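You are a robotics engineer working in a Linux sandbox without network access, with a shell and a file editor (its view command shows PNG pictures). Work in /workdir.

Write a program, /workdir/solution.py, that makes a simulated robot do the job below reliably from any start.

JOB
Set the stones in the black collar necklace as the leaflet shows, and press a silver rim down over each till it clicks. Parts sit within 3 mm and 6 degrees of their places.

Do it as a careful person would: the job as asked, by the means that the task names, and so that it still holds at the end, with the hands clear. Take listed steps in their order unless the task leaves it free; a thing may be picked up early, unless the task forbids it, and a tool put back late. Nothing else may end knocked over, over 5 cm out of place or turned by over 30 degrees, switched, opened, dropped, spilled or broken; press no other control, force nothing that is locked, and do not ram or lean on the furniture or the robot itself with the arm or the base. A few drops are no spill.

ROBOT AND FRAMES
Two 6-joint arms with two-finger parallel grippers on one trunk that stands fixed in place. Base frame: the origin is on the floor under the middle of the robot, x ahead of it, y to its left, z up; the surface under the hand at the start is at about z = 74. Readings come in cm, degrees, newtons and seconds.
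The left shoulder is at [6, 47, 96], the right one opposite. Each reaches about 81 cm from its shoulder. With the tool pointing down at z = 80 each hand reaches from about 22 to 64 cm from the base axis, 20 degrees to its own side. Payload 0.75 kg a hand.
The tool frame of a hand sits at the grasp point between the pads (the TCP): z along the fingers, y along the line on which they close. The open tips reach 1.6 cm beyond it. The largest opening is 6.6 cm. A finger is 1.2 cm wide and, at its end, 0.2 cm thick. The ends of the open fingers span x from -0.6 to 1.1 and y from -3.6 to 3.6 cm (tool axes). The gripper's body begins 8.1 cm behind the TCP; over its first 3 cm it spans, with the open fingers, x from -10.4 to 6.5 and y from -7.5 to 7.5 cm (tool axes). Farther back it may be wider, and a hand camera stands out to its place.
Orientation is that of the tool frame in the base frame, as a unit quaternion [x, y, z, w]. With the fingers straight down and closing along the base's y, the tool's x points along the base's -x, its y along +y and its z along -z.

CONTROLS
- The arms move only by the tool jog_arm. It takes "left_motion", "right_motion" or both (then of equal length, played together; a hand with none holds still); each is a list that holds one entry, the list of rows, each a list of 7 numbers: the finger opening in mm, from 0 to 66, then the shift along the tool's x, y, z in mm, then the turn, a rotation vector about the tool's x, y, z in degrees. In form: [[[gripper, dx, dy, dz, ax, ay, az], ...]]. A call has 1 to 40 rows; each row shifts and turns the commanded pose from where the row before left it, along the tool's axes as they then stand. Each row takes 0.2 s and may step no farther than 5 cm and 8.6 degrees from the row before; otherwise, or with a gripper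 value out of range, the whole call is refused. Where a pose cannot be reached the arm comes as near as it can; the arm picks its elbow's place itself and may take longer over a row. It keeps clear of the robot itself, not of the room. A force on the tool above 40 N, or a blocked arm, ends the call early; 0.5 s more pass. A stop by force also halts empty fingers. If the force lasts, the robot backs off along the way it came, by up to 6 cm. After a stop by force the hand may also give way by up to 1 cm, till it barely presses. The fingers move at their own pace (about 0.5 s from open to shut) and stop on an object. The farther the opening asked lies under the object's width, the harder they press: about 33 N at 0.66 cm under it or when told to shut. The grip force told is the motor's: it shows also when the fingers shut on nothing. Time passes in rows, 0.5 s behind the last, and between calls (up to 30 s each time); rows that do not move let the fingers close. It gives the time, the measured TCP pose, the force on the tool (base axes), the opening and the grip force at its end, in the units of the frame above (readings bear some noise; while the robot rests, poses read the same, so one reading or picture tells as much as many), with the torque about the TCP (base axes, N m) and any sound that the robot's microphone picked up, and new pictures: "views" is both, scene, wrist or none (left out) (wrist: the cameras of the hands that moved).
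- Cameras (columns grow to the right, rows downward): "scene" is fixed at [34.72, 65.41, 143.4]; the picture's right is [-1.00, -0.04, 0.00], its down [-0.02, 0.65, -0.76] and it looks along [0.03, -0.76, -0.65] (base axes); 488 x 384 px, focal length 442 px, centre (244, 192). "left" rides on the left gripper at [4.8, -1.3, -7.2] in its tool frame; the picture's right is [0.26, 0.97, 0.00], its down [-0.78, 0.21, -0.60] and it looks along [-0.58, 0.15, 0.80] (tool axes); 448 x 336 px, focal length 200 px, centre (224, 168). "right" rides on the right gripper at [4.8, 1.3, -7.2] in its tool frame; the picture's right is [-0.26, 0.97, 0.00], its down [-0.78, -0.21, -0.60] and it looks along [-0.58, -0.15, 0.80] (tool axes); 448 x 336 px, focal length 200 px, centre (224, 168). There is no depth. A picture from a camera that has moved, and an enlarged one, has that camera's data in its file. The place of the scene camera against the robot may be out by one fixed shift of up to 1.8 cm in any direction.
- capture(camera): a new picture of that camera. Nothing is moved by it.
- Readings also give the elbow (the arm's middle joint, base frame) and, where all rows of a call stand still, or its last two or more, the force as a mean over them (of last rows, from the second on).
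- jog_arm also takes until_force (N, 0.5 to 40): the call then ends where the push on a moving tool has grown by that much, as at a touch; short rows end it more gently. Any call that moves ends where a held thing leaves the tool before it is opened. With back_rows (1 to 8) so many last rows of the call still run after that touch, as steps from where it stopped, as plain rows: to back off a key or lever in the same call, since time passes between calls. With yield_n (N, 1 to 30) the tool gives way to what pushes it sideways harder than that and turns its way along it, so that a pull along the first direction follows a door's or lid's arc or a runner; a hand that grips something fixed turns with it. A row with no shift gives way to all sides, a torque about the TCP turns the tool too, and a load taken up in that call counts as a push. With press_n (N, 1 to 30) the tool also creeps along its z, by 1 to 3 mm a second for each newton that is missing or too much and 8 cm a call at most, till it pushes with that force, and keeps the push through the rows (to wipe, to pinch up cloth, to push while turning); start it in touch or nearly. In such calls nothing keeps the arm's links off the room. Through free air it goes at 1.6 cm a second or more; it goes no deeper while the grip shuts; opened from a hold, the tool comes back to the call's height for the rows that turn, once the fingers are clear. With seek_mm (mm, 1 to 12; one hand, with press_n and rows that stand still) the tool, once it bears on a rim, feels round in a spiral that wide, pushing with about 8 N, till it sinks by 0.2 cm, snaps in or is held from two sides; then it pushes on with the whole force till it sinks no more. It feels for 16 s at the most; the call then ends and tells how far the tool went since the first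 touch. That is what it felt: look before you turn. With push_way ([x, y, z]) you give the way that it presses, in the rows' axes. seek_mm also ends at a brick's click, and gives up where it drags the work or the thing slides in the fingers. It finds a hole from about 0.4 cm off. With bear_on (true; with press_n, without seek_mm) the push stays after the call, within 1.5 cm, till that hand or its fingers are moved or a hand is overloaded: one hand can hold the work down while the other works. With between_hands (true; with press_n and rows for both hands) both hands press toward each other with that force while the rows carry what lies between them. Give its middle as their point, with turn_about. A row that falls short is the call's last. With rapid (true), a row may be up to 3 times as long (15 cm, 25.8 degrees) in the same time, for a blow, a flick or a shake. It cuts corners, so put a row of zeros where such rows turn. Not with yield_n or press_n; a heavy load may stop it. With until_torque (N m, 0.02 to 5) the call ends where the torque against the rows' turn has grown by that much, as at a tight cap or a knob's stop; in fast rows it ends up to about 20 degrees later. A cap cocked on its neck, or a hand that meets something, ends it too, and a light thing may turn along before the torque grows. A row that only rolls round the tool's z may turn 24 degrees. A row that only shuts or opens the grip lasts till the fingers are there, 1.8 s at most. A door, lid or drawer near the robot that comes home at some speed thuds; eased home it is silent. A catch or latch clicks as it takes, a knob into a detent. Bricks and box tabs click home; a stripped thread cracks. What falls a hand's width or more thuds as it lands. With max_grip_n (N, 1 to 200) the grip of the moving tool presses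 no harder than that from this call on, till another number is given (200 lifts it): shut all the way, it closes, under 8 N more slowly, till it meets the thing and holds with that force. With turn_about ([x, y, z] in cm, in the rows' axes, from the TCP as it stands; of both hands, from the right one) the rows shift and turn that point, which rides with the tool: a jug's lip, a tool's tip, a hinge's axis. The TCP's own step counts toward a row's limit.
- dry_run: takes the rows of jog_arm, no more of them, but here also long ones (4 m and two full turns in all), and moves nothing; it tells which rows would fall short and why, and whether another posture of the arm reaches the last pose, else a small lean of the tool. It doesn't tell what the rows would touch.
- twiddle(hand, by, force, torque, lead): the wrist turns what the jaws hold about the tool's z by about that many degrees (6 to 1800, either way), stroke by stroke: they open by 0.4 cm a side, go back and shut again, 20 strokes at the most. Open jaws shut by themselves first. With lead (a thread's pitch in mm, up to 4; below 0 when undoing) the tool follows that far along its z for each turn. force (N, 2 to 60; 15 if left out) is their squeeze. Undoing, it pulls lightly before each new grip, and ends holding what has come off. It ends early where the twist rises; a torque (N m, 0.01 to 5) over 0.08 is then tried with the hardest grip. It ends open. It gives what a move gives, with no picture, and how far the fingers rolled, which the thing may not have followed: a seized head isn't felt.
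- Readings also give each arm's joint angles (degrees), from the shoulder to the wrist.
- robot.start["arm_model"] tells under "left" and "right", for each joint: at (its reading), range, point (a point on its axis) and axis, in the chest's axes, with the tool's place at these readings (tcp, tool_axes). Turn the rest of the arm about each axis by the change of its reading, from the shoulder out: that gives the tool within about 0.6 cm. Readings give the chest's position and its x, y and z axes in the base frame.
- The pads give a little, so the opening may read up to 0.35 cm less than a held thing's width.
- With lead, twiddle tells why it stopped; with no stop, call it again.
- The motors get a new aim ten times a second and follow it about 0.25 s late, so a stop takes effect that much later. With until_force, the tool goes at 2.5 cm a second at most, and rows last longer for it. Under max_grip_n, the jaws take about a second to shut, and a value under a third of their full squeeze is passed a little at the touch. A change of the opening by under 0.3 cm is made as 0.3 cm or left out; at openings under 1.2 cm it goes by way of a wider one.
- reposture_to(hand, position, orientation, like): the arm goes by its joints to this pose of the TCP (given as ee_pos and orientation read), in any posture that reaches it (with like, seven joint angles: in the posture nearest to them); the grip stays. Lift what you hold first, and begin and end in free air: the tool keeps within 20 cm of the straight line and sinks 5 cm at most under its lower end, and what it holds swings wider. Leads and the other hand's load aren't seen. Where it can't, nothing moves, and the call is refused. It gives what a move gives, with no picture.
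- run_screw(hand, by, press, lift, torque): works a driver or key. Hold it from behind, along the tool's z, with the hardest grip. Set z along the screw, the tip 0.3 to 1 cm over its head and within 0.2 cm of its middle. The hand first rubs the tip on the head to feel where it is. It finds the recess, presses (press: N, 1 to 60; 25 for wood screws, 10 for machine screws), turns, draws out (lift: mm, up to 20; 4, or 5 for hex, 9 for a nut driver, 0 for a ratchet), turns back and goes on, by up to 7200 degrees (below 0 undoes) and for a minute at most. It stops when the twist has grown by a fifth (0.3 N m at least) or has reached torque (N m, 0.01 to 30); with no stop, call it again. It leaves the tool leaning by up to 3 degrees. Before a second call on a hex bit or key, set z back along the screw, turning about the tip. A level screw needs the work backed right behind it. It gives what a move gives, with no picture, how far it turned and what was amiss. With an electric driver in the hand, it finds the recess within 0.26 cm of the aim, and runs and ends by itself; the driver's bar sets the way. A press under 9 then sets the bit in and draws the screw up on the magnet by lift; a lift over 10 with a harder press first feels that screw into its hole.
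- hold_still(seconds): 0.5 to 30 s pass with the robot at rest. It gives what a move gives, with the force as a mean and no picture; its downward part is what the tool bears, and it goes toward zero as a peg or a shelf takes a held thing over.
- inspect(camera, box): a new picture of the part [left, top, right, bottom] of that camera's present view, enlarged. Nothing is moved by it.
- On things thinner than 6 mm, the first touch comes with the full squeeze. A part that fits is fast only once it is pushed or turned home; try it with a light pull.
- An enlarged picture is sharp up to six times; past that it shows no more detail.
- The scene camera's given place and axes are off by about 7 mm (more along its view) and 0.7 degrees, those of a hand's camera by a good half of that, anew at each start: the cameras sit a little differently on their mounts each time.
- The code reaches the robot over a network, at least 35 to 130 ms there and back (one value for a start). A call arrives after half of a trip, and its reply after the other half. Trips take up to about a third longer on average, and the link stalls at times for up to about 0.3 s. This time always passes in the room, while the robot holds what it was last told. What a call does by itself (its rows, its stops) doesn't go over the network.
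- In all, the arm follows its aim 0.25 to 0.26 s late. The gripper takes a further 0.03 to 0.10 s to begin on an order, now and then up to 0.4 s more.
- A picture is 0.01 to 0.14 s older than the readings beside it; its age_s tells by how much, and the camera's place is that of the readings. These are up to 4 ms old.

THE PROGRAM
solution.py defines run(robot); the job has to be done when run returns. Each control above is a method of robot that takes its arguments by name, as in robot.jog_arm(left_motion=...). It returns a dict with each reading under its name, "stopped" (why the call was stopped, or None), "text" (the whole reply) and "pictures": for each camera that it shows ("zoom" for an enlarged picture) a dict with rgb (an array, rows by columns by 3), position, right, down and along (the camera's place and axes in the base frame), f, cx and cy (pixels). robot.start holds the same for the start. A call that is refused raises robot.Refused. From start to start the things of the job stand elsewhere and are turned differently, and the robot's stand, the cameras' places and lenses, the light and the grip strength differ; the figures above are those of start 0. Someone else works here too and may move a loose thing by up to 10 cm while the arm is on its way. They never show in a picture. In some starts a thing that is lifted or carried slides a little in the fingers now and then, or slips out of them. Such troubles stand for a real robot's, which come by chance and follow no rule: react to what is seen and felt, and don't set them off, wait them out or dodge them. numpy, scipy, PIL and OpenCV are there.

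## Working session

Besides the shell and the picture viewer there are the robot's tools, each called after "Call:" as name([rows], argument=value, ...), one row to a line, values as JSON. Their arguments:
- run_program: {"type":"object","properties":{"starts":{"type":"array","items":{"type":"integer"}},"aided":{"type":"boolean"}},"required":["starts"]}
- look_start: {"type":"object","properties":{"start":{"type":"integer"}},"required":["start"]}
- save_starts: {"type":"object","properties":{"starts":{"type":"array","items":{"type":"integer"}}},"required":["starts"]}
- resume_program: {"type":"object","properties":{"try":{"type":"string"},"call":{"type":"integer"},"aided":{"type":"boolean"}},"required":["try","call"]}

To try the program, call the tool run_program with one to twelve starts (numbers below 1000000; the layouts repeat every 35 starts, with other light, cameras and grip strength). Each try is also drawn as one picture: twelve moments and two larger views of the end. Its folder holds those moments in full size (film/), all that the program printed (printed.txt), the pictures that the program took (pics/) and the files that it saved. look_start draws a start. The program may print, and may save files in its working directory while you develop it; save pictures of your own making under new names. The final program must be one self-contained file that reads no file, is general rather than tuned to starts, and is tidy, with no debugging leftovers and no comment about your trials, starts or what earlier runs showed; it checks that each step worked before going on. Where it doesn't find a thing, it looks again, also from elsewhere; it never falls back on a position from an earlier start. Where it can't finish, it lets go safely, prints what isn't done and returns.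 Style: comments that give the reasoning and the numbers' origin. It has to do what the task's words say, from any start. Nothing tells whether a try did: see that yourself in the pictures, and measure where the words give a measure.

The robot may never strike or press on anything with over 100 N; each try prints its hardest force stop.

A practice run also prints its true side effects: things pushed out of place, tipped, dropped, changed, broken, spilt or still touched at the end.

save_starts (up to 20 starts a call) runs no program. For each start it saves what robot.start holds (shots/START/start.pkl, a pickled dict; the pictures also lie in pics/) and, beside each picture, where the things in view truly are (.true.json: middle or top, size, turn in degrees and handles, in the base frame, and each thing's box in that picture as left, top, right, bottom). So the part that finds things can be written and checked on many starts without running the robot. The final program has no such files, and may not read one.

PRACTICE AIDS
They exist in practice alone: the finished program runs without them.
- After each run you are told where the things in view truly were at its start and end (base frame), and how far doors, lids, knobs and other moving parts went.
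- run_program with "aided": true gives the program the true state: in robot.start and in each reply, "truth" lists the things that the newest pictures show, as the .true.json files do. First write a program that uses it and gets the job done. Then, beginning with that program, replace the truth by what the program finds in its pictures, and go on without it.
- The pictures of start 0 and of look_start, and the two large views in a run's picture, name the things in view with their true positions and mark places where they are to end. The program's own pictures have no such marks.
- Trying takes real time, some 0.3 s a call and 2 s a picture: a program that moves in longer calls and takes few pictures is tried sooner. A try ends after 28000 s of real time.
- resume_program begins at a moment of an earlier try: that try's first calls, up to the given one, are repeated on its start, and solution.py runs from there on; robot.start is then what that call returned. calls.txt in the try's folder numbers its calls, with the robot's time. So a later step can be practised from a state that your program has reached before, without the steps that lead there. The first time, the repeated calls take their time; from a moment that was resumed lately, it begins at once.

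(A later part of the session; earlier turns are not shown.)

```bash
cd /workdir/dev; cat src/00_head.py src/10_kin.py src/15_shapes_hand.py src/20_vision.py src/25_shapes.py
```

```text
import copy
from dataclasses import dataclass, field

import cv2
import numpy as np
from scipy.optimize import least_squares
from scipy.spatial.transform import Rotation
# ---------------------------------------------------------------- kinematics
# Link lengths, the bend of the upper arm and the ranges follow from robot.start["arm_model"].
# The arm has six joints; the third of the seven readings is always zero.
UPPER_ARM, UPPER_BEND, FOREARM, HAND = 30.585, 11.227, 30.0, 19.974
Q_MIN = np.array([-175., -104, 2, -175, -105, -175])
Q_MAX = np.array([175., 70, 178, 175, 126, 175])
REAL_JOINTS = [0, 1, 3, 4, 5, 6]
MIRROR = {"left": -1, "right": 1}
SHOULDER = {"left": np.array([6., 47, 96]), "right": np.array([6., -47, 96])}
UP = np.array([0., 0, 1])


def turn(axis, degrees):
    """Rotation matrices about base axis 0, 1 or 2; takes arrays of angles too."""
    a = np.radians(degrees)
    i, j = (axis + 1) % 3, (axis + 2) % 3
    m = np.zeros(np.shape(a) + (3, 3))
    m[..., axis, axis] = 1
    m[..., i, i] = m[..., j, j] = np.cos(a)
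    m[..., j, i] = np.sin(a)
    m[..., i, j] = -np.sin(a)
    return m


def rotation(vector):
    """Rotation matrix of a rotation vector in degrees."""
    return cv2.Rodrigues(np.radians(np.asarray(vector, float)))[0]


def rotation_vector(matrix):
    return Rotation.from_matrix(matrix).as_rotvec(degrees=True)


def unit(v):
    v = np.asarray(v, float)
    return v / (np.linalg.norm(v, axis=-1, keepdims=True) + 1e-12)


def angle_between(a, b):
    return np.degrees(np.arccos(np.clip(np.sum(unit(a) * unit(b), -1), -1, 1)))


def links(side, q):
    """Elbow, wrist centre, TCP and tool axes for joint angles q (one set or many)."""
    q, m = np.asarray(q, float), MIRROR[side]
    waist = turn(2, m * q[..., 0])
    forearm = waist @ turn(1, q[..., 1] + q[..., 2])
    axes = forearm @ turn(2, m * q[..., 3]) @ turn(1, q[..., 4]) @ turn(2, m * q[..., 5])
    elbow = SHOULDER[side] + UPPER_ARM * (waist @ turn(1, q[..., 1] + UPPER_BEND))[..., 2]
    wrist = elbow + FOREARM * forearm[..., 2]
    return elbow, wrist, wrist + HAND * axes[..., 2], axes


def forward(side, q):
    return links(side, q)[2:]


def inverse(side, position, axes):
    """Joint angles with the elbow up and the wrist bent down; NaN where out of reach."""
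    m = MIRROR[side]
    w = position - HAND * axes[..., 2] - SHOULDER[side]
    cosine = (np.sum(w * w, -1) - UPPER_ARM ** 2 - FOREARM ** 2) / (2 * UPPER_ARM * FOREARM)
    bend = np.arccos(np.where(abs(cosine) <= 1, cosine, np.nan))
    heading = np.degrees(np.arctan2(w[..., 1], w[..., 0]))
    shoulder = np.degrees(np.arctan2(np.hypot(w[..., 0], w[..., 1]), w[..., 2])
                          - np.arctan2(FOREARM * np.sin(bend), UPPER_ARM + FOREARM * cosine)) - UPPER_BEND
    elbow = np.degrees(bend) + UPPER_BEND
    r = np.swapaxes(turn(2, heading) @ turn(1, shoulder + elbow), -1, -2) @ axes
    wrist = np.degrees([m * np.arctan2(r[..., 1, 2], r[..., 0, 2]), np.arccos(np.clip(r[..., 2, 2], -1, 1)),
                        m * np.arctan2(r[..., 2, 1], -r[..., 2, 0])])
    return np.stack([m * heading, shoulder, elbow, *wrist], -1)


def jacobian(side, q):
    """Shift (cm) and turn (degrees) of the tool per degree of each joint."""
    position, axes = forward(side, q + np.vstack([np.zeros(6), 1e-3 * np.eye(6)]))
    return np.vstack([(position[1:] - position[0]).T, rotation_vector(axes[1:] @ axes[0].T).T]) / 1e-3


def tool_axes(heading, lean):
    """Fingers down, closing level and leaning toward the heading; a positive lean raises the camera."""
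    return turn(2, heading) @ turn(1, 180 - np.asarray(lean, float)) @ turn(2, 180)

# ---------------------------------------------------------------- the hand's shape
# Measured in enlarged wrist pictures at several openings: the finger ends in an edge from x = -0.145 to
# 0.845 that is 0.164 thick; the slopes say how its four sides run back from there, per cm along -z.
TIP_Z, TIP_BACK, TIP_FRONT, TIP_THICK = 1.6, -.145, .845, .164
SLOPE_FRONT, SLOPE_BACK, SLOPE_OUTER, SLOPE_INNER = .19, .334, .46, .092


def finger_section(side, opening, back, margin=0.):
    """The four corners of one finger (side is 1 or -1), that far behind its end, in the tool frame."""
    inner = opening / 2 - .01
    return np.array([[x, side * y, TIP_Z - back + (margin if back == 0 else 0)]
                     for x in (TIP_BACK - SLOPE_BACK * back - margin, TIP_FRONT + SLOPE_FRONT * back + margin)
                     for y in (inner + SLOPE_INNER * back - margin, inner + TIP_THICK + SLOPE_OUTER * back + margin)])

# ---------------------------------------------------------------- pictures and outline fitting
# Everything is found by laying the outline of a known shape over a picture. An outline is a tuple of
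# points, their tangents and the length that each point stands for. A pose is (position, axes).
ORIGIN = np.zeros(3), np.eye(3)


def shifted(pose, twist):
    """The pose shifted (cm) and turned about its own origin (degrees), both in base axes."""
    return pose[0] + twist[:3], rotation(twist[3:]) @ pose[1]


def twist_between(pose, other):
    return np.r_[other[0] - pose[0], rotation_vector(other[1] @ pose[1].T)]


def compose(outer, inner):
    return outer[0] + outer[1] @ inner[0], outer[1] @ inner[1]


def relative(outer, pose):
    return outer[1].T @ (pose[0] - outer[0]), outer[1].T @ pose[1]


def polyline(points, spacing):
    """Outline along the straight pieces between the points."""
    pieces = []
    for a, b in zip(points[:-1], points[1:]):
        a, b = np.asarray(a, float), np.asarray(b, float)
        n = int(np.ceil(np.linalg.norm(b - a) / spacing))
        pieces.append((a + np.outer((np.arange(n) + .5) / n, b - a), np.tile(unit(b - a), (n, 1)),
                       np.full(n, np.linalg.norm(b - a) / n)))
    return joined(pieces)


def circle(centre, radius, spacing, weight=1.):
    n = int(np.ceil(2 * np.pi * radius / spacing))
    a = (np.arange(n) + .5) * 2 * np.pi / n
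    return (centre + radius * np.c_[np.cos(a), np.sin(a), 0 * a], np.c_[-np.sin(a), np.cos(a), 0 * a],
            np.full(n, weight * 2 * np.pi * radius / n))


def joined(outlines):
    return tuple(np.concatenate(column) for column in zip(*outlines))


def only(outline, keep):
    return tuple(column[keep] for column in outline)


def placed(outline, pose):
    return outline[0] @ pose[1].T + pose[0], outline[1] @ pose[1].T, outline[2]


def lookup(image, pixels):
    """Values of an image between its pixels; pixels has the shape (rows, columns, 2)."""
    return cv2.remap(image, pixels.astype(np.float32), None, cv2.INTER_LINEAR, borderMode=cv2.BORDER_REPLICATE)


class Picture:
    """A picture with its camera's pose and a mask of what the fingers leave free."""

    def __init__(self, shot, pose):
        self.rgb = np.ascontiguousarray(shot["rgb"])
        self.focal = shot["f"]
        self.centre = np.array([shot["cx"], shot["cy"]]) - .5
        self.pose = pose
        self.smooth = cv2.GaussianBlur(self.rgb.astype(np.float32), (0, 0), .8)
        self.free = np.zeros(self.rgb.shape[:2], np.uint8)
        self.free[3:-3, 3:-3] = 1
        self.heeded = np.ones_like(self.free)
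        self.fields = {}

    def heeding(self, mask):
        """A copy in which edges count only on this mask."""
        other = copy.copy(self)
        other.heeded, other.fields = mask, {}
        return other

    def block(self, corners):
        """Mask out the convex hull of these points."""
        pixels = np.clip(self.project(corners), -2e4, 2e4).astype(np.int32)
        cv2.fillConvexPoly(self.free, cv2.convexHull(pixels), 0)

    def project(self, points):
        v = (points - self.pose[0]) @ self.pose[1]
        return v[..., :2] / np.maximum(v[..., 2:], .3) * self.focal + self.centre

    def ray(self, pixel):
        v = (np.asarray(pixel, float) - self.centre) / self.focal
        return unit(np.concatenate([v, np.ones(v.shape[:-1] + (1,))], -1) @ self.pose[1].T)

    def at_height(self, pixel, z):
        ray = self.ray(pixel)
        return self.pose[0] + ray * (z - self.pose[0][2]) / np.minimum(ray[..., 2:], -1e-3)

    def scale(self, point):
        """Pixels per cm at that point."""
        return self.focal / max((point - self.pose[0]) @ self.pose[1][:, 2], .3)

    def shows(self, points):
        u, v = np.clip(self.project(points), 0, np.array(self.free.shape[::-1]) - 1).round().astype(int).T
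        return self.free[v, u] > 0

    def trace(self, outline):
        """Pixels, unit normals and lengths (pixels) of an outline."""
        pixels = self.project(outline[0])
        along = (self.project(outline[0] + .01 * outline[1]) - pixels) * 100
        return pixels, unit(along)[:, ::-1] * [1, -1], np.linalg.norm(along, axis=1) * outline[2]

    def edges(self, pixels, normals, reach):
        """The best edge within reach along each normal: its offset and its contrast (0 for none)."""
        steps = np.arange(-np.ceil(reach) - 1, np.ceil(reach) + 1.1, .5)
        line = pixels[:, None] + steps[:, None] * normals[:, None]
        along = normals[:, None, ::-1] * [1, -1]
        profile = sum(lookup(self.smooth, line + k * along) for k in (-1.5, 0, 1.5)) / 3
        slope = np.linalg.norm(profile[:, 2:] - profile[:, :-2], axis=2) / (profile.mean((1, 2))[:, None] + 20)
        before, middle, after = slope[:, :-2], slope[:, 1:-1], slope[:, 2:]
        steps = steps[2:-2]
        merit = np.sqrt(np.minimum(middle, .3)) * np.exp(-(steps / reach) ** 2) * (middle >= before) * (middle > after)
        merit *= lookup(self.heeded, line[:, 2:-2])
        best = np.arange(len(pixels)), merit.argmax(1)
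        a, b, c = before[best], middle[best], after[best]
        offsets = steps[best[1]] + .25 * np.clip((a - c) / (a - 2 * b + c - 1e-9), -1, 1)
        return offsets, np.where(merit[best] > 0, b, 0)

    def field(self, cell):
        """Edge directions as doubled angles on a grid of so many pixels: near 1 in size on a clear edge."""
        if cell not in self.fields:
            tone = cv2.GaussianBlur(np.log(self.smooth + 20), (0, 0), .6 * cell)
            dx, dy = (cv2.Sobel(tone, cv2.CV_32F, *d, scale=cell / 8)[::cell, ::cell] for d in ((1, 0), (0, 1)))
            doubled = np.dstack([(dx * dx - dy * dy).sum(2), 2 * (dx * dy).sum(2)])
            size = np.linalg.norm(doubled, axis=2)
            # Only what stands out against its surroundings counts, so soft shadows drop out.
            self.fields[cell] = doubled / (size + .025 ** 2 + .6 * cv2.GaussianBlur(size, (0, 0), 2))[..., None]
        return self.fields[cell] * (self.free * self.heeded)[::cell, ::cell, None]

    def scores(self, outlines, reach, cell):
        """For each outline a map of the edge length that it covers when shifted by up to reach pixels."""
        n, field = int(np.ceil(reach / cell)), self.field(cell)
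        limit = np.array(field.shape[1::-1]) + n
        field = np.pad(field, ((2 * n, 2 * n), (2 * n, 2 * n), (0, 0)))
        for outline in outlines:
            pixels, normals, lengths = self.trace(outline)
            cells = np.round(pixels / cell).astype(int)
            near = ((cells >= -n) & (cells < limit)).all(1)
            if not near.any():
                yield np.zeros((2 * n + 1, 2 * n + 1))
                continue
            cells, (x, y) = cells[near], normals[near].T
            low, high = cells.min(0), cells.max(0) + 1
            template = np.zeros((*(high - low)[::-1], 2), np.float32)
            np.add.at(template, tuple((cells - low).T[::-1]), np.c_[x * x - y * y, 2 * x * y] * lengths[near, None])
            yield cv2.matchTemplate(field[low[1] + n:high[1] + 3 * n, low[0] + n:high[0] + 3 * n], template, cv2.TM_CCORR)

    def slide(self, outline_at, poses, reach, cell):
        """Shift each pose across the view, by up to reach cm, to where it fits best; gives the scores and the poses."""
        merits, found = [], []
        maps = self.scores([outline_at(pose) for pose in poses], reach * self.scale(poses[0][0]), cell)
        for (position, axes), scores in zip(poses, maps):
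            shift = (np.array(cv2.minMaxLoc(scores)[3]) - len(scores) // 2) * cell
            merits.append(scores.max() / self.scale(poses[0][0]))
            found.append((position + self.pose[1][:, :2] @ shift / self.scale(position), axes))
        return np.array(merits), found

    def best_slide(self, outline_at, poses, reach, cell):
        merits, found = self.slide(outline_at, poses, reach, cell)
        return found[merits.argmax()]

    def levelled(self, middle, half_width, scale):
        """The view round a point as if the camera looked straight down, with so many pixels to the cm there."""
        size, height = int(2 * half_width * scale), self.pose[0][2] - middle[2]
        axes = turn(0, 180)
        centre = size / 2 - (middle - self.pose[0]) @ axes[:, :2] * scale
        grid = np.stack(np.meshgrid(*[np.arange(size) + .5] * 2), -1)
        pixels = self.project(self.pose[0] + np.dstack([(grid - centre) / scale, np.full((size, size), height)]) @ axes.T)
        rgb = cv2.GaussianBlur(self.rgb, (0, 0), max(.4 * self.scale(middle) / scale, .1))
        level = Picture(dict(rgb=lookup(rgb, pixels), f=scale * height, cx=centre[0], cy=centre[1]), (self.pose[0], axes))
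        level.free = cv2.erode(lookup(self.free, pixels), np.ones((3, 3)))
        return level


@dataclass
class Fit:
    pose: tuple
    information: np.ndarray  # of the twist, from the edges alone
    length: float            # cm of outline in view
    matched: float           # cm of it that lie on an edge


def align(picture, outline_at, pose, spread, reaches, expected=None):
    """Pull a rigid outline onto the picture's edges; spread is how far (cm, degrees) it may lie from expected."""
    expected = expected or pose
    prior = np.diag(1 / np.square(spread)) if np.ndim(spread) == 1 else np.linalg.inv(spread)
    for reach in reaches:
        outline = outline_at(pose)
        outline = only(outline, picture.shows(outline[0]))
        if len(outline[0]) < 8:
            return Fit(pose, np.zeros((6, 6)), 0, 0)
        pixels, normals, lengths = picture.trace(outline)
        offsets, contrast = picture.edges(pixels, normals, reach)
        local = (outline[0] - picture.pose[0]) @ picture.pose[1]
        pull = np.c_[normals, -(normals * local[:, :2]).sum(1) / local[:, 2]] * picture.focal / local[:, 2:]
        pull = pull @ picture.pose[1].T
        slopes = np.c_[pull, np.radians(np.cross(outline[0] - pose[0], pull))]
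        # Edge errors hang together over some 20 pixels, so that length counts as one sample of 0.5 pixels.
        clear = contrast ** 2 / (contrast ** 2 + .03 ** 2)
        trust = clear * lengths / 20 / .5 ** 2
        off, twist = twist_between(expected, pose), np.zeros(6)
        for _ in range(4):
            miss = offsets - slopes @ twist
            weights = trust / (1 + (miss / max(.6, reach / 3)) ** 2) ** 2
            information = slopes.T @ (slopes * weights[:, None])
            twist = np.linalg.solve(information + prior, slopes.T @ (weights * offsets) - prior @ off)
        pose = shifted(pose, twist)
    near = np.exp(-((offsets - slopes @ twist) / max(1.2, reach / 2)) ** 2)
    scale = picture.scale(pose[0])
    return Fit(pose, information, lengths.sum() / scale, (clear * near * lengths).sum() / scale)

# ---------------------------------------------------------------- the work's shapes
# All measured in enlarged pictures. The collar's frame lies on the board's top under the middle of the wooden
# disc that the collar is laid round; its x points to the disc's key, away from the cups.
BOARD_THICK, BOARD_MIDDLE, BOARD_HALF = 1.1, np.array([-3.5, 0]), np.array([12., 28])
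PLATE_TOP, CUP_FLOOR, DISC_TOP, CUP_TOP = .32, .4, .45, .8
DISC_RADIUS, CUP_CIRCLE, CUP_WALL = 6., 8., .19
CUP_ANGLES = (0, 27, 51.45, 73.95)
STONE_RADII = (1.3, 1.1, .95, .8)


def on_collar(angle, radius, z):
    a = np.radians(angle)
    return np.stack([-radius * np.cos(a), radius * np.sin(a), z + 0 * a], -1)


def collar_outline():
    key = [[6.1, 1.43, DISC_TOP], [7, 1.43, DISC_TOP], [7, -1.43, DISC_TOP], [6.1, -1.43, DISC_TOP]]
    angles = np.linspace(-75, 75, 61)
    edge = on_collar(angles, np.interp(abs(angles), range(0, 76, 15), (9.96, 9.92, 9.8, 9.7, 9.58, 9.41)), PLATE_TOP)
    end = np.array([[-.79, 8.62, PLATE_TOP], [.6, 6.87, PLATE_TOP]])
    pieces = [polyline(points, .3) for points in (key, np.vstack([end[::-1] * [1, -1, 1], edge, end]))]
    disc = circle([0, 0, DISC_TOP], DISC_RADIUS, .3)
    pieces.append(only(disc, disc[0][:, 0] < 0))
    for angle, radius in zip(CUP_ANGLES, STONE_RADII):
        pieces += [circle(on_collar(a, CUP_CIRCLE, CUP_TOP), radius + CUP_WALL, .25) for a in {angle, -angle}]
    return joined(pieces)


COLLAR = collar_outline()


class Kind:
    """A turned part, given by its profile as (radius, height) corners and the weight of those that show as creases.
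    Its frame lies in the middle of its base."""

    def __init__(self, name, size, profile, creases, hue=None):
        self.name, self.size, self.hue = name, size, hue
        self.profile, self.creases = np.array(profile), creases
        self.radius, self.height = self.profile.max(0)
        self.solid = np.zeros((150, 200), np.uint8)  # the section, in tenths of a mm
        cv2.fillPoly(self.solid, [np.round(np.vstack([self.profile * [-1, 1], self.profile[::-1]]) * 100).astype(int)
                                  if hue else np.round(self.profile * 100).astype(int)], 1)
        self.solid = cv2.erode(self.solid, np.ones((3, 3)))
        self.solid[0] = 0
        self.views = {}

    def view(self, angle, distance):
        """The outline for an eye in the x-z plane, that many degrees off the axis and that far away."""
        if (angle, distance) not in self.views:
            way = turn(1, angle)[:, 2]
            pieces = [circle([0, 0, self.profile[i, 1]], self.profile[i, 0], .12, weight) for i, weight in self.creases.items()]
            # A smooth face draws a line where it turns away from the eye.
            for a, b in zip(self.profile[:-1], self.profile[1:]):
                if b[1] - a[1] > .3 and abs(b[0] - a[0]) < .01 and way[0] * distance > 1.05 * a[0]:
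                    x = a[0] ** 2 / (way[0] * distance)
                    pieces += [polyline([[x, y, a[1]], [x, y, b[1]]], .12) for y in np.sqrt(a[0] ** 2 - x * x) * np.array([1, -1])]
            if self.hue:
                stretch = np.array([self.radius - LEDGE] * 2 + [self.height - SHOULDER_HEIGHT])
                points, tangents, lengths = placed(circle(0, 1, .12), (0, turn(1, np.degrees(np.arctan2(*(way / stretch)[::2])))))
                dome = (points * stretch + [0, 0, SHOULDER_HEIGHT], unit(tangents * stretch),
                        lengths * np.linalg.norm(tangents * stretch, axis=1))
                pieces.append(only(dome, points[:, 2] > .15))
            outline = joined(pieces)
            toward_eye = unit(self.height / 2 * UP + distance * way - outline[0])
            sight = outline[0][:, None] + np.arange(.04, 3.5, .03)[:, None] * toward_eye[:, None]
            radius, height = np.hypot(sight[..., 0], sight[..., 1]), sight[..., 2]
            hidden = self.solid[np.clip(height * 100, 0, 149).astype(int), np.clip(radius * 100, 0, 199).astype(int)]
            self.views[angle, distance] = only(outline, ~hidden.any(1))
        return self.views[angle, distance]

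    def outline(self, pose, eye):
        sight = eye - pose[0] - pose[1][:, 2] * self.height / 2
        angle = 3 * int(round(angle_between(sight, pose[1][:, 2]) / 3))
        distance = 1.4 ** round(np.log(np.linalg.norm(sight)) / np.log(1.4))
        return placed(self.view(angle, distance), (pose[0], axes_along(pose[1][:, 2], sight)))

    def rest_height(self, tilt):
        """Height of the grip point over level ground that the part touches with this tilt."""
        radius, height = self.profile.T
        return (radius * abs(np.sin(np.radians(tilt))) + (GRIP_HEIGHT - height) * np.cos(np.radians(tilt))).max()

    def hull(self, pose, margin=0.):
        """Points whose convex hull holds the part."""
        rings = [circle([0, 0, z], self.radius + margin, .5)[0] for z in (-margin, self.height + margin)]
        return np.vstack(rings) @ pose[1].T + pose[0]


def axes_along(z, toward=(1., .01, .02)):
    """Axes with this z, and with x as near to the other direction as can be."""
    y = unit(np.cross(z, toward))
    return np.stack([np.cross(y, z), y, z], -1)


SHOULDER_HEIGHT, LEDGE, RIM_HEIGHT = .72, .2, .9
RESTING = .15       # of a rim's base over the seat, before it has clicked
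GRIP_HEIGHT = .5    # the grip point, on a part's axis: within its straight wall and about at its centre of mass


def grip_point(pose):
    return pose[0] + GRIP_HEIGHT * pose[1][:, 2]


def stone(name, size, hue):
    r, height = STONE_RADII[size], (1.3, 1.2, 1.2, 1.1)[size]
    a = np.radians(np.arange(0, 91, 10))
    dome = np.c_[(r - LEDGE) * np.cos(a), SHOULDER_HEIGHT + (height - SHOULDER_HEIGHT) * np.sin(a)]
    return Kind(name + " stone", size, [(r - .12, 0), (r, .11), (r, SHOULDER_HEIGHT), *dome], dict.fromkeys(range(4), 1), hue)


def rim(name, size):
    r = STONE_RADII[size]
    profile = [(r + .275, 0), (r + .4, 0), (r + .4, .85), (r + .35, RIM_HEIGHT), (r - .15, RIM_HEIGHT), (r - .15, .7),
               (r + .2, .6)]
    # Of the chamfer's two edges, often only one shows.
    return Kind(name + " rim", size, profile, {0: 1, 1: 1, 2: .5, 3: .6, 4: 1, 5: 1})


# The leaflet's colours from the middle cup outward, with their hue on OpenCV's scale of 180.
STONES = [stone("large purple", 0, 149), stone("medium teal", 1, 86), stone("small red", 2, 3), stone("tiny blue", 3, 115)]
SPARES = [stone("medium yellow", 1, 20), stone("small green", 2, 58)]
RIMS = [rim(name, size) for size, name in enumerate(("large", "medium", "small", "tiny"))]
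```

```bash
cd /workdir/dev; cat src/30_arm.py src/70_eyes.py; cat xlog.py
```

```text
# ---------------------------------------------------------------- one arm
# A joint stands still while its aim lies within this many degrees of it (friction over stiffness, measured
# as half the lost motion when the joint is reversed).
FRICTION = np.array([.15, 1.13, .46, .13, .24, .23])
# What the joints may lie off their corrected readings (degrees): the wrist has play that no reading shows.
PLAY = np.array([.1, .1, .1, .4, .4, .4])
STIFFNESS = np.array([43, 265, 227, 10.4, 37, 10.4])  # N m per radian, from the force told against the lag
WIDE = 6.6


class Failed(Exception):
    """A step didn't work."""


class Halted(Failed):
    """A move ended early, so the arm's aim isn't known any more."""


def camera_pose(shot):
    axes = np.array([shot["right"], shot["down"], shot["along"]]).T
    return np.array(shot["position"], float), Rotation.from_matrix(axes).as_matrix()


def sag(side, q):
    """How far (degrees) the weight of the links pulls each joint past its aim; fitted to the readings at rest."""
    reach = np.stack(links(side, q)[:3], -2)[..., :2] - SHOULDER[side][:2]
    shoulder = np.linalg.norm(reach, axis=-1) @ [.0178, .015, .007]
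    return shoulder[..., None] * np.eye(6)[1] + .35 * np.eye(6)[2]


class Arm:
    """Poses are true ones as far as they are known: the joints' readings are corrected by self.offsets."""

    def __init__(self, robot, side):
        self.robot, self.side = robot, side
        self.offsets, self.bias = np.zeros(6), np.zeros(6)
        self.opening, self.clicked = WIDE, False
        self.read(robot.start)
        self.full_view = robot.start["pictures"][side]
        self.mount = relative(forward(side, self.q), camera_pose(self.full_view))
        self.aim = self.q - sag(side, self.q)

    def read(self, reply):
        self.reply, self.width = reply, reply[self.side + "_width"]
        self.force = np.array(reply[self.side + "_wrist_force"])
        self.clicked |= "snap" in str(reply.get("heard"))
        q = np.array(reply[self.side + "_joint angles"])[REAL_JOINTS]
        pose = np.array(reply[self.side + "_ee_pos"]), Rotation.from_quat(reply[self.side + "_orientation"]).as_matrix()
        # Joints and pose are both rounded; weighted by their rounding errors they give the joints more finely.
        weights = 1 / np.array([.004] * 3 + [.033] * 3)
        system = np.vstack([jacobian(self.side, q) * weights[:, None], np.eye(6) / .03])
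        misses = np.r_[twist_between(forward(self.side, q), pose) * weights, np.zeros(6)]
        self.q = q + np.linalg.lstsq(system, misses, rcond=None)[0]

    @property
    def pose(self):
        return forward(self.side, self.q + self.offsets)

    @property
    def empty(self):
        """Whether the fingers have shut as far as they were told."""
        return self.width < self.opening + .25

    @property
    def lag(self):
        """How far each joint's aim pulls ahead of it."""
        return self.aim + sag(self.side, self.q) - self.bias - self.q

    def joints_for(self, pose):
        return inverse(self.side, *pose) - self.offsets

    def restart(self, q):
        """Go by the joints; unlike rows, this tells the robot its aim outright."""
        position, axes = forward(self.side, q)
        self.read(self.robot.reposture_to(hand=self.side, position=position.tolist(), like=np.insert(q, 2, 0).tolist(),
                                          orientation=Rotation.from_matrix(axes).as_quat().tolist()))
        self.aim = q

    def send(self, aims, **options):
        """Take the aim through these joint angles, one row each unless a row would be too long."""
        rows, last = [], self.aim
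        for aim in aims:
            for n in range(1, 99):
                position, axes = forward(self.side, np.linspace(last, aim, n + 1))
                shifts = np.einsum("nji,nj->ni", axes[:-1], np.diff(position, axis=0)) * 10
                turns = rotation_vector(np.swapaxes(axes[:-1], 1, 2) @ axes[1:])
                if np.linalg.norm(shifts, axis=1).max() < 49 and np.linalg.norm(turns, axis=1).max() < 8.5:
                    break
            rows += np.c_[np.full(n, self.opening * 10), shifts, turns].tolist()
            last = aim
        for first in range(0, len(rows), 40):
            self.read(self.robot.jog_arm(**{self.side + "_motion": [rows[first:first + 40]]}, **options))
            why = self.reply["stopped"] or next((key for key in self.reply if "out of reach" in key), None)
            if why:
                self.aim = self.q.copy()
                raise Halted(why)
        self.aim = last

    def follow(self, path):
        """Run along these joint angles, each joint's aim leading by its friction. Ends within some mm."""
        steps = np.diff(np.vstack([self.q, path]), axis=0)
        lead = np.empty_like(path)
        last = np.clip(self.lag, -FRICTION, FRICTION)
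        for i, step in enumerate(steps):
            lead[i] = last = np.where(abs(step) > .01, np.sign(step) * FRICTION, last)
        aims = path - sag(self.side, path) + lead + self.bias * [0, 1, 0, 0, 0, 0]
        # At rest no joint is left pulling, or it would creep on; only the shoulder stays ready to go down.
        rest = aims[-1] - lead[-1] + FRICTION * [0, .7, 0, 0, 0, 0]
        self.send([*aims, aims[-1], aims[-1], rest])
        self.bias = np.where(abs(steps[-1]) > .01, aims[-1] + sag(self.side, self.q) - self.q - lead[-1], self.bias)

    def ease(self, goal, touching=False, pace=.25):
        """Bring the TCP straight to a near goal. The commanded orientation has coarse steps, so it is left as it is;
        the shift is chosen such that the joints which friction lets go of take the TCP there."""
        way = goal - self.pose[0]
        moves = jacobian(self.side, self.q + self.offsets)[:3]
        position, axes = forward(self.side, self.aim)
        per_shift = np.linalg.inv(jacobian(self.side, self.aim))[:, :3]
        lag, before = self.lag, self.q
        rows = int(np.linalg.norm(way) / pace) + 1
        moved, aims = np.zeros(6), []
        for row in range(1, rows + 1):
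            shift = np.zeros(3)
            for _ in range(150):
                pull = lag + per_shift @ shift
                slide = pull - np.clip(pull, -FRICTION, FRICTION)
                miss = way * row / rows - moves @ (moved + slide)
                if miss @ miss < .01 ** 2:
                    break
                shift += .4 * miss
            lag, moved, position = pull - slide, moved + slide, position + shift
            aims.append(inverse(self.side, position, axes))
        self.send([*aims, aims[-1]])
        if touching:
            return
        # A joint that moved is at the edge of its friction, and none can be past it.
        lag = np.where(abs(self.q - before) > .04 + .2 * FRICTION * [0, .2, 1, 0, 0, 0],
                       np.sign(self.q - before) * FRICTION, np.clip(self.lag, -FRICTION, FRICTION))
        self.bias += .6 * (self.lag - lag)

    def push(self, newtons, anchor):
        """Set each joint's pull such that the fingertips press straight down with about that force. The joints that
        could take them sideways are drawn back to the anchor's angles, or the loose board would creep along."""
        motion = jacobian(self.side, self.q + self.offsets)
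        lever = motion[2] + np.cross(np.radians(motion[3:].T), self.pose[1][:, 2] * TIP_Z)[:, 2]
        pulls = np.degrees(-newtons * np.degrees(lever) / 100 / STIFFNESS)
        # The shoulder has to slide for the force to rise, and its friction grows with the load.
        pulls[1] = 1.3 * pulls[1] + FRICTION[1]
        self.send([*self.aim + np.outer([.35, .7, 1, 1, 1], pulls - self.lag + (anchor - self.q) * [1, 0, 0, 1, 1, 1])])

    def relax(self):
        """Take all pull off the joints, so that the hand doesn't spring when it lets go."""
        for _ in range(2):
            self.send([*self.aim + np.outer([.5, 1, 1], FRICTION * [0, .3, 0, 0, 0, 0] - self.lag)])

    def grip(self, opening):
        self.opening = min(opening, WIDE)
        self.send([self.aim] * 3)

    def look(self, point, half_height, margin=.08):
        """An enlarged picture that shows at least so many cm round the point, the fingers masked with that margin."""
        full = self.full_view
        size = np.array(full["rgb"].shape[1::-1])
        local = relative(compose(self.pose, self.mount), (point, np.eye(3)))[0]
        # Past six times there is no more detail.
        half = size / 2 * np.clip(half_height * full["f"] / local[2] / (size[1] / 2), 1 / 6, 1)
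        middle = np.clip(local[:2] / local[2] * full["f"] + [full["cx"], full["cy"]], half, size - half)
        box = np.round(np.r_[middle - half, middle + half]).astype(int).tolist()
        shot = self.robot.inspect(camera=self.side, box=box)["pictures"]["zoom"]
        # The camera's told place is out by a shift that doesn't turn with the hand, so it is taken from the joints.
        tool = self.pose
        picture = Picture(shot, compose(tool, self.mount))
        picture.q, picture.tool = self.q, tool
        if margin:
            for side in (1, -1):
                corners = np.vstack([finger_section(side, self.width, back, margin) for back in (0, 7)])
                picture.block(corners @ tool[1].T + tool[0])
        return picture

    def doubt(self, point):
        """Covariance of the pose in which a thing at that point is seen, from the play in the joints."""
        motion = jacobian(self.side, self.q)
        motion[:3] += np.cross(np.radians(motion[3:].T), point - self.pose[0]).T
        return motion @ np.diag(PLAY ** 2) @ motion.T + np.diag([.03 ** 2] * 3 + [.1 ** 2] * 3)
# ---------------------------------------------------------------- looking about
def parking(arm):
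    """Over the table's near corner on the arm's own side, clear of the other arm's work."""
    return np.array([28, -42. * MIRROR[arm.side], 97]), turn(1, 180)


def steep(sight):
    return (angle_between(sight, -UP) / 25) ** 2


class Lookout:
    """Works one arm at a time, and keeps the room's model up to date with the hands' cameras."""

    def __init__(self, robot):
        self.robot = robot
        self.arms = [Arm(robot, side) for side in MIRROR]
        # The collar has to be in the reach of both hands, so the search for it starts straight ahead.
        self.room = Room((np.array([56, 0, TABLE_GUESS + BOARD_THICK]), np.eye(3)))

    def use(self, arm):
        if arm is not self.arm:
            travel(self.arm, self.room, parking(self.arm))
            self.arm = arm

    def look_at(self, point, distance, half_height, wish, arms=None):
        """A picture of a point from about that distance; wish(sight lines, joints) is the cost of a view."""
        rise(self.arm, self.room, .3)
        for farther in (1, 1.3, 1.7):
            options = []
            for arm in arms or self.arms:
                q, sight, cost = views(arm, self.room, point, distance * farther)
                if len(q):
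                    cost = cost + wish(sight, q) + .3 * effort(q, arm.q) + 2.5 * (arm is not self.arm)
                    options += [(cost[i], arm, q[i]) for i in np.argsort(cost)[:6]]
            for _, arm, goal in sorted(options, key=lambda option: option[0]):
                path = way_to(arm, self.room, goal)
                if path is not None:
                    self.use(arm)
                    arm.follow(path)
                    return arm.look(point, half_height, .15)
        raise Failed("no view")

    def get_ready(self):
        """Find where each camera sits on its hand, where the collar is and how far each joint reads wrong."""
        for arm in self.arms:
            arm.restart(inverse(arm.side, *parking(arm)))
        for arm in self.arms:
            self.use(arm)
            for opening in (4.5, 3.5, 5.5):
                arm.grip(opening)
                if fit_mount(arm):
                    break
                # The fingertips didn't stand out against what is behind them.
                travel(arm, self.room, (arm.pose[0] + [4, 7 * MIRROR[arm.side], 0], parking(arm)[1]))
        self.find_collar()
        sightings = []
        for arm in self.arms[::1 if self.arm is self.arms[0] else -1]:
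            used = []

            def unlike_before(sight, q):
                apart = np.min([np.linalg.norm((q - other) * [1, 1, 1, 1, 1, .3], axis=1) for other in used], 0) if used else 0
                return steep(sight) / 3 - apart / 15

            for distance in (42, 34, 26, 20, 20, 17):
                middle = compose(self.room.collar, ([-2, 0, DISC_TOP], np.eye(3)))[0]
                picture = self.look_at(middle, distance, 11, unlike_before, [arm])
                used.append(picture.q)
                yaw = rotation_vector(self.room.collar[1])[2]
                fit = search_collar(picture, self.room.collar[0], 5, yaw + np.arange(-9, 10, 3))
                if fit:
                    sightings.append((arm, picture, fit, arm.doubt(fit.pose[0])))
                    calibrate(self.arms, self.room, sightings)

    def find_collar(self):
        for shift in ([0, 0, 0], [-6, -14, 0], [-6, 14, 0], [-14, 0, 0]):
            point = self.room.collar[0] + shift
            picture = self.look_at(point, 42, 24, lambda sight, q: steep(sight))
            fit = search_collar(picture, point, 22, np.arange(0, 360, 5))
            if fit:
                return self.room.move_collar(fit.pose)
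        raise Failed("the collar is not to be seen")

    def survey(self, middle, radius, enough=lambda: False, handled=True):
        """Look over the table within that radius, picture by picture, till all of it is seen or enough is found."""
        room = self.room
        cells = np.array([[x, y, room.board_top] for x in range(21, 80, 3) for y in range(-66, 67, 3)])
        cells = cells[room.on_table(cells) & (np.linalg.norm((cells - middle)[:, :2], axis=1) < radius)]
        cells = cells[(room.beside_collar(cells) > 0) | handled]
        while len(cells) and not enough():
            # A picture takes in some 11 cm all round; go on where that brings most, the arm's own side first.
            gain = (np.linalg.norm(cells[:, None] - cells, axis=2) < 11).sum(1)
            far = np.linalg.norm(cells - SHOULDER[self.arm.side], axis=1) + np.linalg.norm(cells - self.arm.pose[0], axis=1)
            target = cells[np.argmax(gain - .4 * far)]
            seen = np.linalg.norm(cells - target, axis=1) < 4
            try:
                picture = self.look_at(target, 32, 12, lambda sight, q: steep(sight))
            except Halted:
                raise
            except Failed:
                cells = cells[~seen]
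                continue
            seen |= np.all([picture.shows(cells + offset) for offset in circle(0, 3, 2.4)[0]], 0)
            cells = cells[~seen]
            for part in spot_parts(picture, room, target, handled):
                self.note(part)

    def note(self, part):
        """Enter a part in the room, unless it is one that is known better already."""
        room = self.room
        cup = room.cup_near(part.middle, .6)
        if cup and not part.kind.hue and not any(other.cup is cup for other in room.parts):
            return  # an empty cup is a ring too
        for other in room.parts:
            apart = np.linalg.norm((other.middle - part.middle)[:2])
            if other.cup:
                if apart < (1.2 if other.kind is part.kind or (other.kind in RIMS and not part.kind.hue) else 0):
                    return
            elif apart < 2.2 and (other.kind is part.kind or not (other.kind.hue and part.kind.hue)):
                # Colour is surer than a ring.
                if not other.examined and (bool(part.kind.hue), part.merit) > (bool(other.kind.hue), other.merit):
                    other.kind, other.pose, other.merit = part.kind, part.pose, part.merit
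                return
        room.parts.append(part)

    def examine(self, part):
        """Make sure of a part's kind and pose from two close, slanting views; says whether it may be there."""
        room, pictures, point = self.room, [], part.middle

        def slanting(sight, q):
            # From straight above, a part looks much the same either way up.
            cost = ((angle_between(sight, -UP) - 40) / 10) ** 2 + sum(4 * (angle_between(sight, old) < 25) for old in part.sights)
            for picture in pictures:
                cost += (np.maximum(55 - angle_between(sight, point - picture.pose[0]), 0) / 12) ** 2
            return cost

        for _ in range(2):
            picture = self.look_at(point, 16, 4, slanting, [self.arm] if pictures else None)
            pictures.append(narrowed(picture, part.kind, point))
            part.sights.append(point - picture.pose[0])
            if (pictures[-1].heeded * picture.free).sum() < (1.5 * part.kind.radius * picture.scale(point)) ** 2:
                return False
        tilts, part.upright = range(0, 46 if part.upright else 181, 15), False
        kind, fits, lead = recognise(pictures, room, [part.kind] if part.kind.hue else RIMS, point, tilts)
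        share = sum(fit.matched for fit in fits) / max(sum(fit.length for fit in fits), 12)
        axis = fits[0].pose[1][:, 2]
        middle = crossing(pictures, [fit.pose[0] + axis * kind.height / 2 for fit in fits])
        if share < .33 or middle[2] > room.board_top + TALLEST:
            return False  # there is nothing, or it is printed on the leaflet
        if room.beside_collar(middle) < 1:
            pose = middle - axis * kind.height / 2, axes_along(axis)
        else:
            # With nothing to lean on, a part that is nearly level is level.
            if angle_between(axis, UP) < (12 if abs(room.beside_board(middle)) < 2.5 else 25):
                axis = UP
            pose = resting(room, kind, middle + 20 * UP, middle, axis)
        part.kind, part.pose = kind, pose
        # A bare rim mirrors the board, so that only some 0.4 of its outline may show. A poor fit off the pictures'
        # middle only tells where to look.
        if share > .6 or (share > (.38 if lead > 2 else .5) and np.linalg.norm((middle - point)[:2]) < 1):
            part.examined, part.merit, part.sights = True, np.inf, []
            room.leaflet = max(room.leaflet, room.local(middle)[0] + kind.radius + .8)
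        return len(part.sights) < 6
# ---- development logging only
import pickle,time,traceback,functools
np.set_printoptions(suppress=True,precision=2,linewidth=220)
OUT=open('out.txt','w',buffering=1); LOG=[]; JOB=[None]; _print=print
def now(): return max(a.reply['time'] for a in JOB[0].arms) if JOB[0] else 0
def P(*a): _print('%4.0f'%now(),*a,file=OUT)
def print(*a): P('!!',*a); (_print(*a) if a[0].startswith('Not') else None)
def pack(pic): return dict(shot=dict(jpg=cv2.imencode('.png',pic.rgb)[1],f=pic.focal,cx=pic.centre[0]+.5,cy=pic.centre[1]+.5),pose=pic.pose,free=np.packbits(pic.free),tool=pic.tool,q=pic.q)
def keep(tag,pics,**k):
    LOG.append(dict(tag=tag,t=now(),pics=[pack(p) for p in pics],collar=JOB[0].room.collar,side=JOB[0].arm.side,**k)); return '#%d'%(len(LOG)-1)
def tr(name,pt,r=2.5):
    T=[t for t in JOB[0].arm.reply.get('truth',[]) if t['name'].endswith(name.split()[-1]) and np.linalg.norm(np.array(t['centre'])-pt)<r]
    return ' '.join('<%s %s T%s>'%(t['name'].split()[0],t['centre'],t['tilt']) for t in T)
def wrap(owner,name,after=None,before=None):
    f=getattr(owner,name) if owner else globals()[name]
    @functools.wraps(f)
    def g(*a,**k):
        if before: before(*a,**k)
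        r=f(*a,**k)
        if after: after(r,*a,**k)
        return r
    if owner: setattr(owner,name,g)
    else: globals()[name]=g
def fs(f): return '%.2f/%.1f'%(f.matched/max(f.length,.01),f.length)
def ps(p): return '%s %s T%.0f'%(p.kind.name,p.middle.round(1),p.tilt)
wrap(Job,'__init__',lambda r,s,robot: JOB.__setitem__(0,s))
wrap(None,'fit_mount',lambda r,a: r or P('mount failed',a.side))
wrap(None,'search_collar',lambda r,pic,*a: r or P('no collar',keep('nocollar',[pic])))
wrap(Lookout,'get_ready',lambda r,s: P('ready',s.room.collar[0],*[a.offsets.round(1) for a in s.arms]))
wrap(None,'spot_parts',lambda r,pic,room,mid,oc: keep('tile',[pic],pt=mid))
wrap(Lookout,'survey',lambda r,s,m,rad,*a: P('survey',m,rad,'; '.join('%s %.0f,%.0f T%.0f m%.0f'%(p.kind.name[:2]+p.kind.name.split()[1][:3],*p.middle[:2],p.tilt,p.merit) for p in s.room.parts if not p.cup)))
def _id(r,pics,room,kinds,point,axes,reach,count):
    if len(pics)>1: P(' identify',keep('examine',pics,kinds=[k.name for k in kinds],pt=point,best=(r[0][0].name,[f.pose for f in r[0][1]])),' | '.join('%s T%.0f m%.1f'%(k.name[:6],angle_between(f[0].pose[1][:,2],UP),sum(map(merit,f))) for k,f in r[:3]),*map(fs,r[0][1]))
wrap(None,'identify',_id)
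wrap(None,'recognise',lambda r,*a: P('  recognised',r[0].name,'T%.0f lead %.1f'%(angle_between(r[1][0].pose[1][:,2],UP),r[2])))
wrap(Lookout,'examine',lambda r,s,p: P('examined',r,p.examined,ps(p),tr(p.kind.name,p.middle)))
def _plan(r,s):
    if r: P('PLAN',ps(s.part),'cup',s.cup.angle,r.arm.side,'cost %.1f slant %.0f lean %.0f'%(r.cost,slant_of(s.part.axis@r.axes),slant_of(r.axes[2])),'pad',r.pad,'open %.1f'%r.opening)
wrap(Planner,'best',_plan)
CTX=['']
def ctx(n): return lambda *a,**k: CTX.__setitem__(0,n)
def _refit(r,pic,kind,pose,reach,spread):
    n=keep(CTX[0],[pic],kind=kind.name,fit=r.pose,prior=pose); d=twist_between(pose,r.pose)
    if CTX[0]!='watch': P('  refit',CTX[0],n,fs(r),d[:3],'%.1f'%angle_between(pose[1][:,2],r.pose[1][:,2]))
    else:
        st=align(pic,lambda at: kind.outline(at,pic.pose[0]),pose,[.01]*3+[.1]*3,[1.5]); W[:]=[n,fs(st),fs(r),'%.2f %.0f'%(np.linalg.norm(d[:3]),angle_between(pose[1][:,2],r.pose[1][:,2]))]
W=[]
wrap(None,'refit',_refit)
wrap(Setter,'take',lambda r,s,p,pl: P('  took w %.2f'%(s.arm.width-2*p.kind.radius),'off pad',grip_point(s.held)-pl.pad,'tipgap %.2f'%tip_heights(ORIGIN,s.arm.width,s.held).min()),ctx('take'))
wrap(Setter,'lift',lambda r,s: P('  lifted',*W,'tipgap %.2f'%tip_heights(ORIGIN,s.arm.width,s.held).min()),ctx('lift'))
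H=[None]
wrap(Setter,'watch_hold',lambda r,s,pic: (s.held is not H[0] or not r) and P('  HOLD slid',s.held is not H[0],'known',r,*W),lambda s,pic:(ctx('watch')(),H.__setitem__(0,s.held)))
CUP=[None]
def _track(r,arm,room,pic):
    s=JOB[0]
    if CUP[0]: P('   over',*(W if s.part else [keep('overp',[pic],pt=CUP[0].pose(r.pose)[0])]),'collar',fs(r),relative(CUP[0].pose(r.pose),compose(pic.tool,s.held))[0])
    else: P('   collar',fs(r),r.pose[0]-room.collar[0])
wrap(None,'track_collar',_track)
wrap(Setter,'line_up',lambda *a: CUP.__setitem__(0,None),lambda s,cup,*a: CUP.__setitem__(0,cup))
wrap(Job,'recover',None,lambda *a: CUP.__setitem__(0,None))
PU=[]; P0=[None]
def _push(r,a,n,anchor):
    d=a.pose[0]-P0[0]; PU.append('%d:z%.2f,xy%.2f,F%.0f/%.0f%s'%(n,d[2],np.hypot(*d[:2]),np.hypot(*a.force[:2]),a.force[2],' SNAP'*a.clicked))
wrap(Arm,'push',_push,lambda a,n,anchor: PU or P0.__setitem__(0,a.pose[0]))
wrap(Setter,'press',None,lambda *a: PU.clear())
_send=Arm.send
def send(a,*x,**k):
    try: return _send(a,*x,**k)
    except Halted as e: P('  HALT',str(e)[:90],a.force,'heard',a.reply.get('heard'),a.pose[0]); raise
Arm.send=send
wrap(Setter,'press',lambda r,s,rim,goal,pushes: P('  press','tips' if len(pushes)>2 else 'grip',rim.fast,*PU,tr('rim',rim.pose[0],2)))
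wrap(None,'pressing',lambda r,arms,room,rim,out: P('PRESS',rim.kind.name,'cup',rim.cup.angle,r and '%s lean %.0f cost %.1f'%(r.arm.side,slant_of(r.axes[2]),r.cost)))
wrap(None,'colour_miss',lambda r,pic,k,pose,*a: P('   colour %.2f'%r,k.name,keep('colour',[pic],kind=k.name,fit=pose,prior=pose)))
wrap(Setter,'sits_in',lambda r,s,pic,k,cup: P('  SITS',r,k.name,tr(k.name,cup.pose(s.room.collar)[0],1.5)),ctx('sits'))
class Abort(Exception): pass
FAILS=[0]
def _budget(s,*a):
    if FAILS[0]>MAXFAIL or now()>MAXTIME: raise Abort('budget')
MAXFAIL,MAXTIME=14,2200
wrap(Job,'step',None,_budget)
wrap(Job,'make_room',None,lambda s,p: P('!! MAKE ROOM',ps(p)))
wrap(Job,'recover',None,lambda *a: FAILS.__setitem__(0,FAILS[0]+1))
wrap(Setter,'lay_down',lambda r,s,put: P('  laid',tr('stone',put.spot),tr('rim',put.spot)),lambda s,put: P('  LAY',put.spot,'tilt',put.tilt,'lean %.0f'%slant_of(put.axes[2]),'cost %.1f'%put.cost))
wrap(None,'way_to',lambda r,arm,room,goal: r is None and P('  NOWAY',arm.side,arm.q,goal,'head',room.headroom(arm.pose).round(2),room.headroom(forward(arm.side,goal+arm.offsets)).round(2),'leaflet',room.leaflet,'off',arm.offsets))
import io,base64
KINDS={k.name:k for k in STONES+SPARES+RIMS}; STATES={}
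def snapshot(s,*a):
    class Pk(pickle.Pickler):
        def persistent_id(self,o): return o.name if isinstance(o,Kind) else 'robot' if o is s.robot else None
    def slim(d): return {k:v for k,v in d.items() if k not in('reply','full_view')}|dict(reply=dict(time=d['reply']['time']),full_view={k:v for k,v in d['full_view'].items() if k!='rgb'})
    f=io.BytesIO(); Pk(f).dump(dict(arms=[slim(a.__dict__) for a in s.arms],arm=s.arms.index(s.arm),room=s.room.__dict__|dict(cups=[c.__dict__ for c in s.room.cups],parts=[p.__dict__|dict(cup=p.cup and s.room.cups.index(p.cup)) for p in s.room.parts]),lost=s.lost_at))
    STATES[CALLS[0]]=f.getvalue(); P('STEP call',CALLS[0])
def restore(robot,blob):
    class Up(pickle.Unpickler):
        def persistent_load(self,n): return robot if n=='robot' else KINDS[n]
    d=Up(io.BytesIO(base64.b64decode(blob))).load(); s=Job.__new__(Job); JOB[0]=s; s.robot=robot; s.arms=[]
    for a in d['arms']:
        arm=Arm.__new__(Arm); arm.__dict__.update(a); arm.full_view['rgb']=np.zeros((336,448,3)); s.arms.append(arm)
    s.arm=s.arms[d['arm']]; s.room=room=Room(d['room']['collar']); room.leaflet=d['room']['leaflet']
    room.parts=[Part(**p|dict(cup=None if p['cup'] is None else room.cups[p['cup']])) for p in d['room']['parts']]
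    s.part=s.held=None; s.steps_left=dict.fromkeys(STONES+RIMS,STEPS); s.lost_at=d['lost']; return s
wrap(Job,'step',None,snapshot)
CALLS=[0]; RESUME=None
class Counting:
    def __init__(s,r): s.r=r; s.start=r.start; s.Refused=r.Refused
    def __getattr__(s,n):
        def f(**k):
            CALLS[0]+=1; return getattr(s.r,n)(**k)
        return f
_run=run
def go_on(job):
    job.finish(STONES+RIMS); job.attempt(job.review_stones,True); job.attempt(job.clear_hands)
def run(robot):
    robot=Counting(robot)
    try:
        if RESUME: CALLS[0]=RESUME[0]; go_on(restore(robot,RESUME[1]))
        else: _run(robot)
        P('END')
    except Abort: P('ABORT'); _print('abort')
    except BaseException: P(traceback.format_exc()); raise
    finally: pickle.dump(LOG,open('log.pkl','wb')); pickle.dump(STATES,open('states.pkl','wb'))
```

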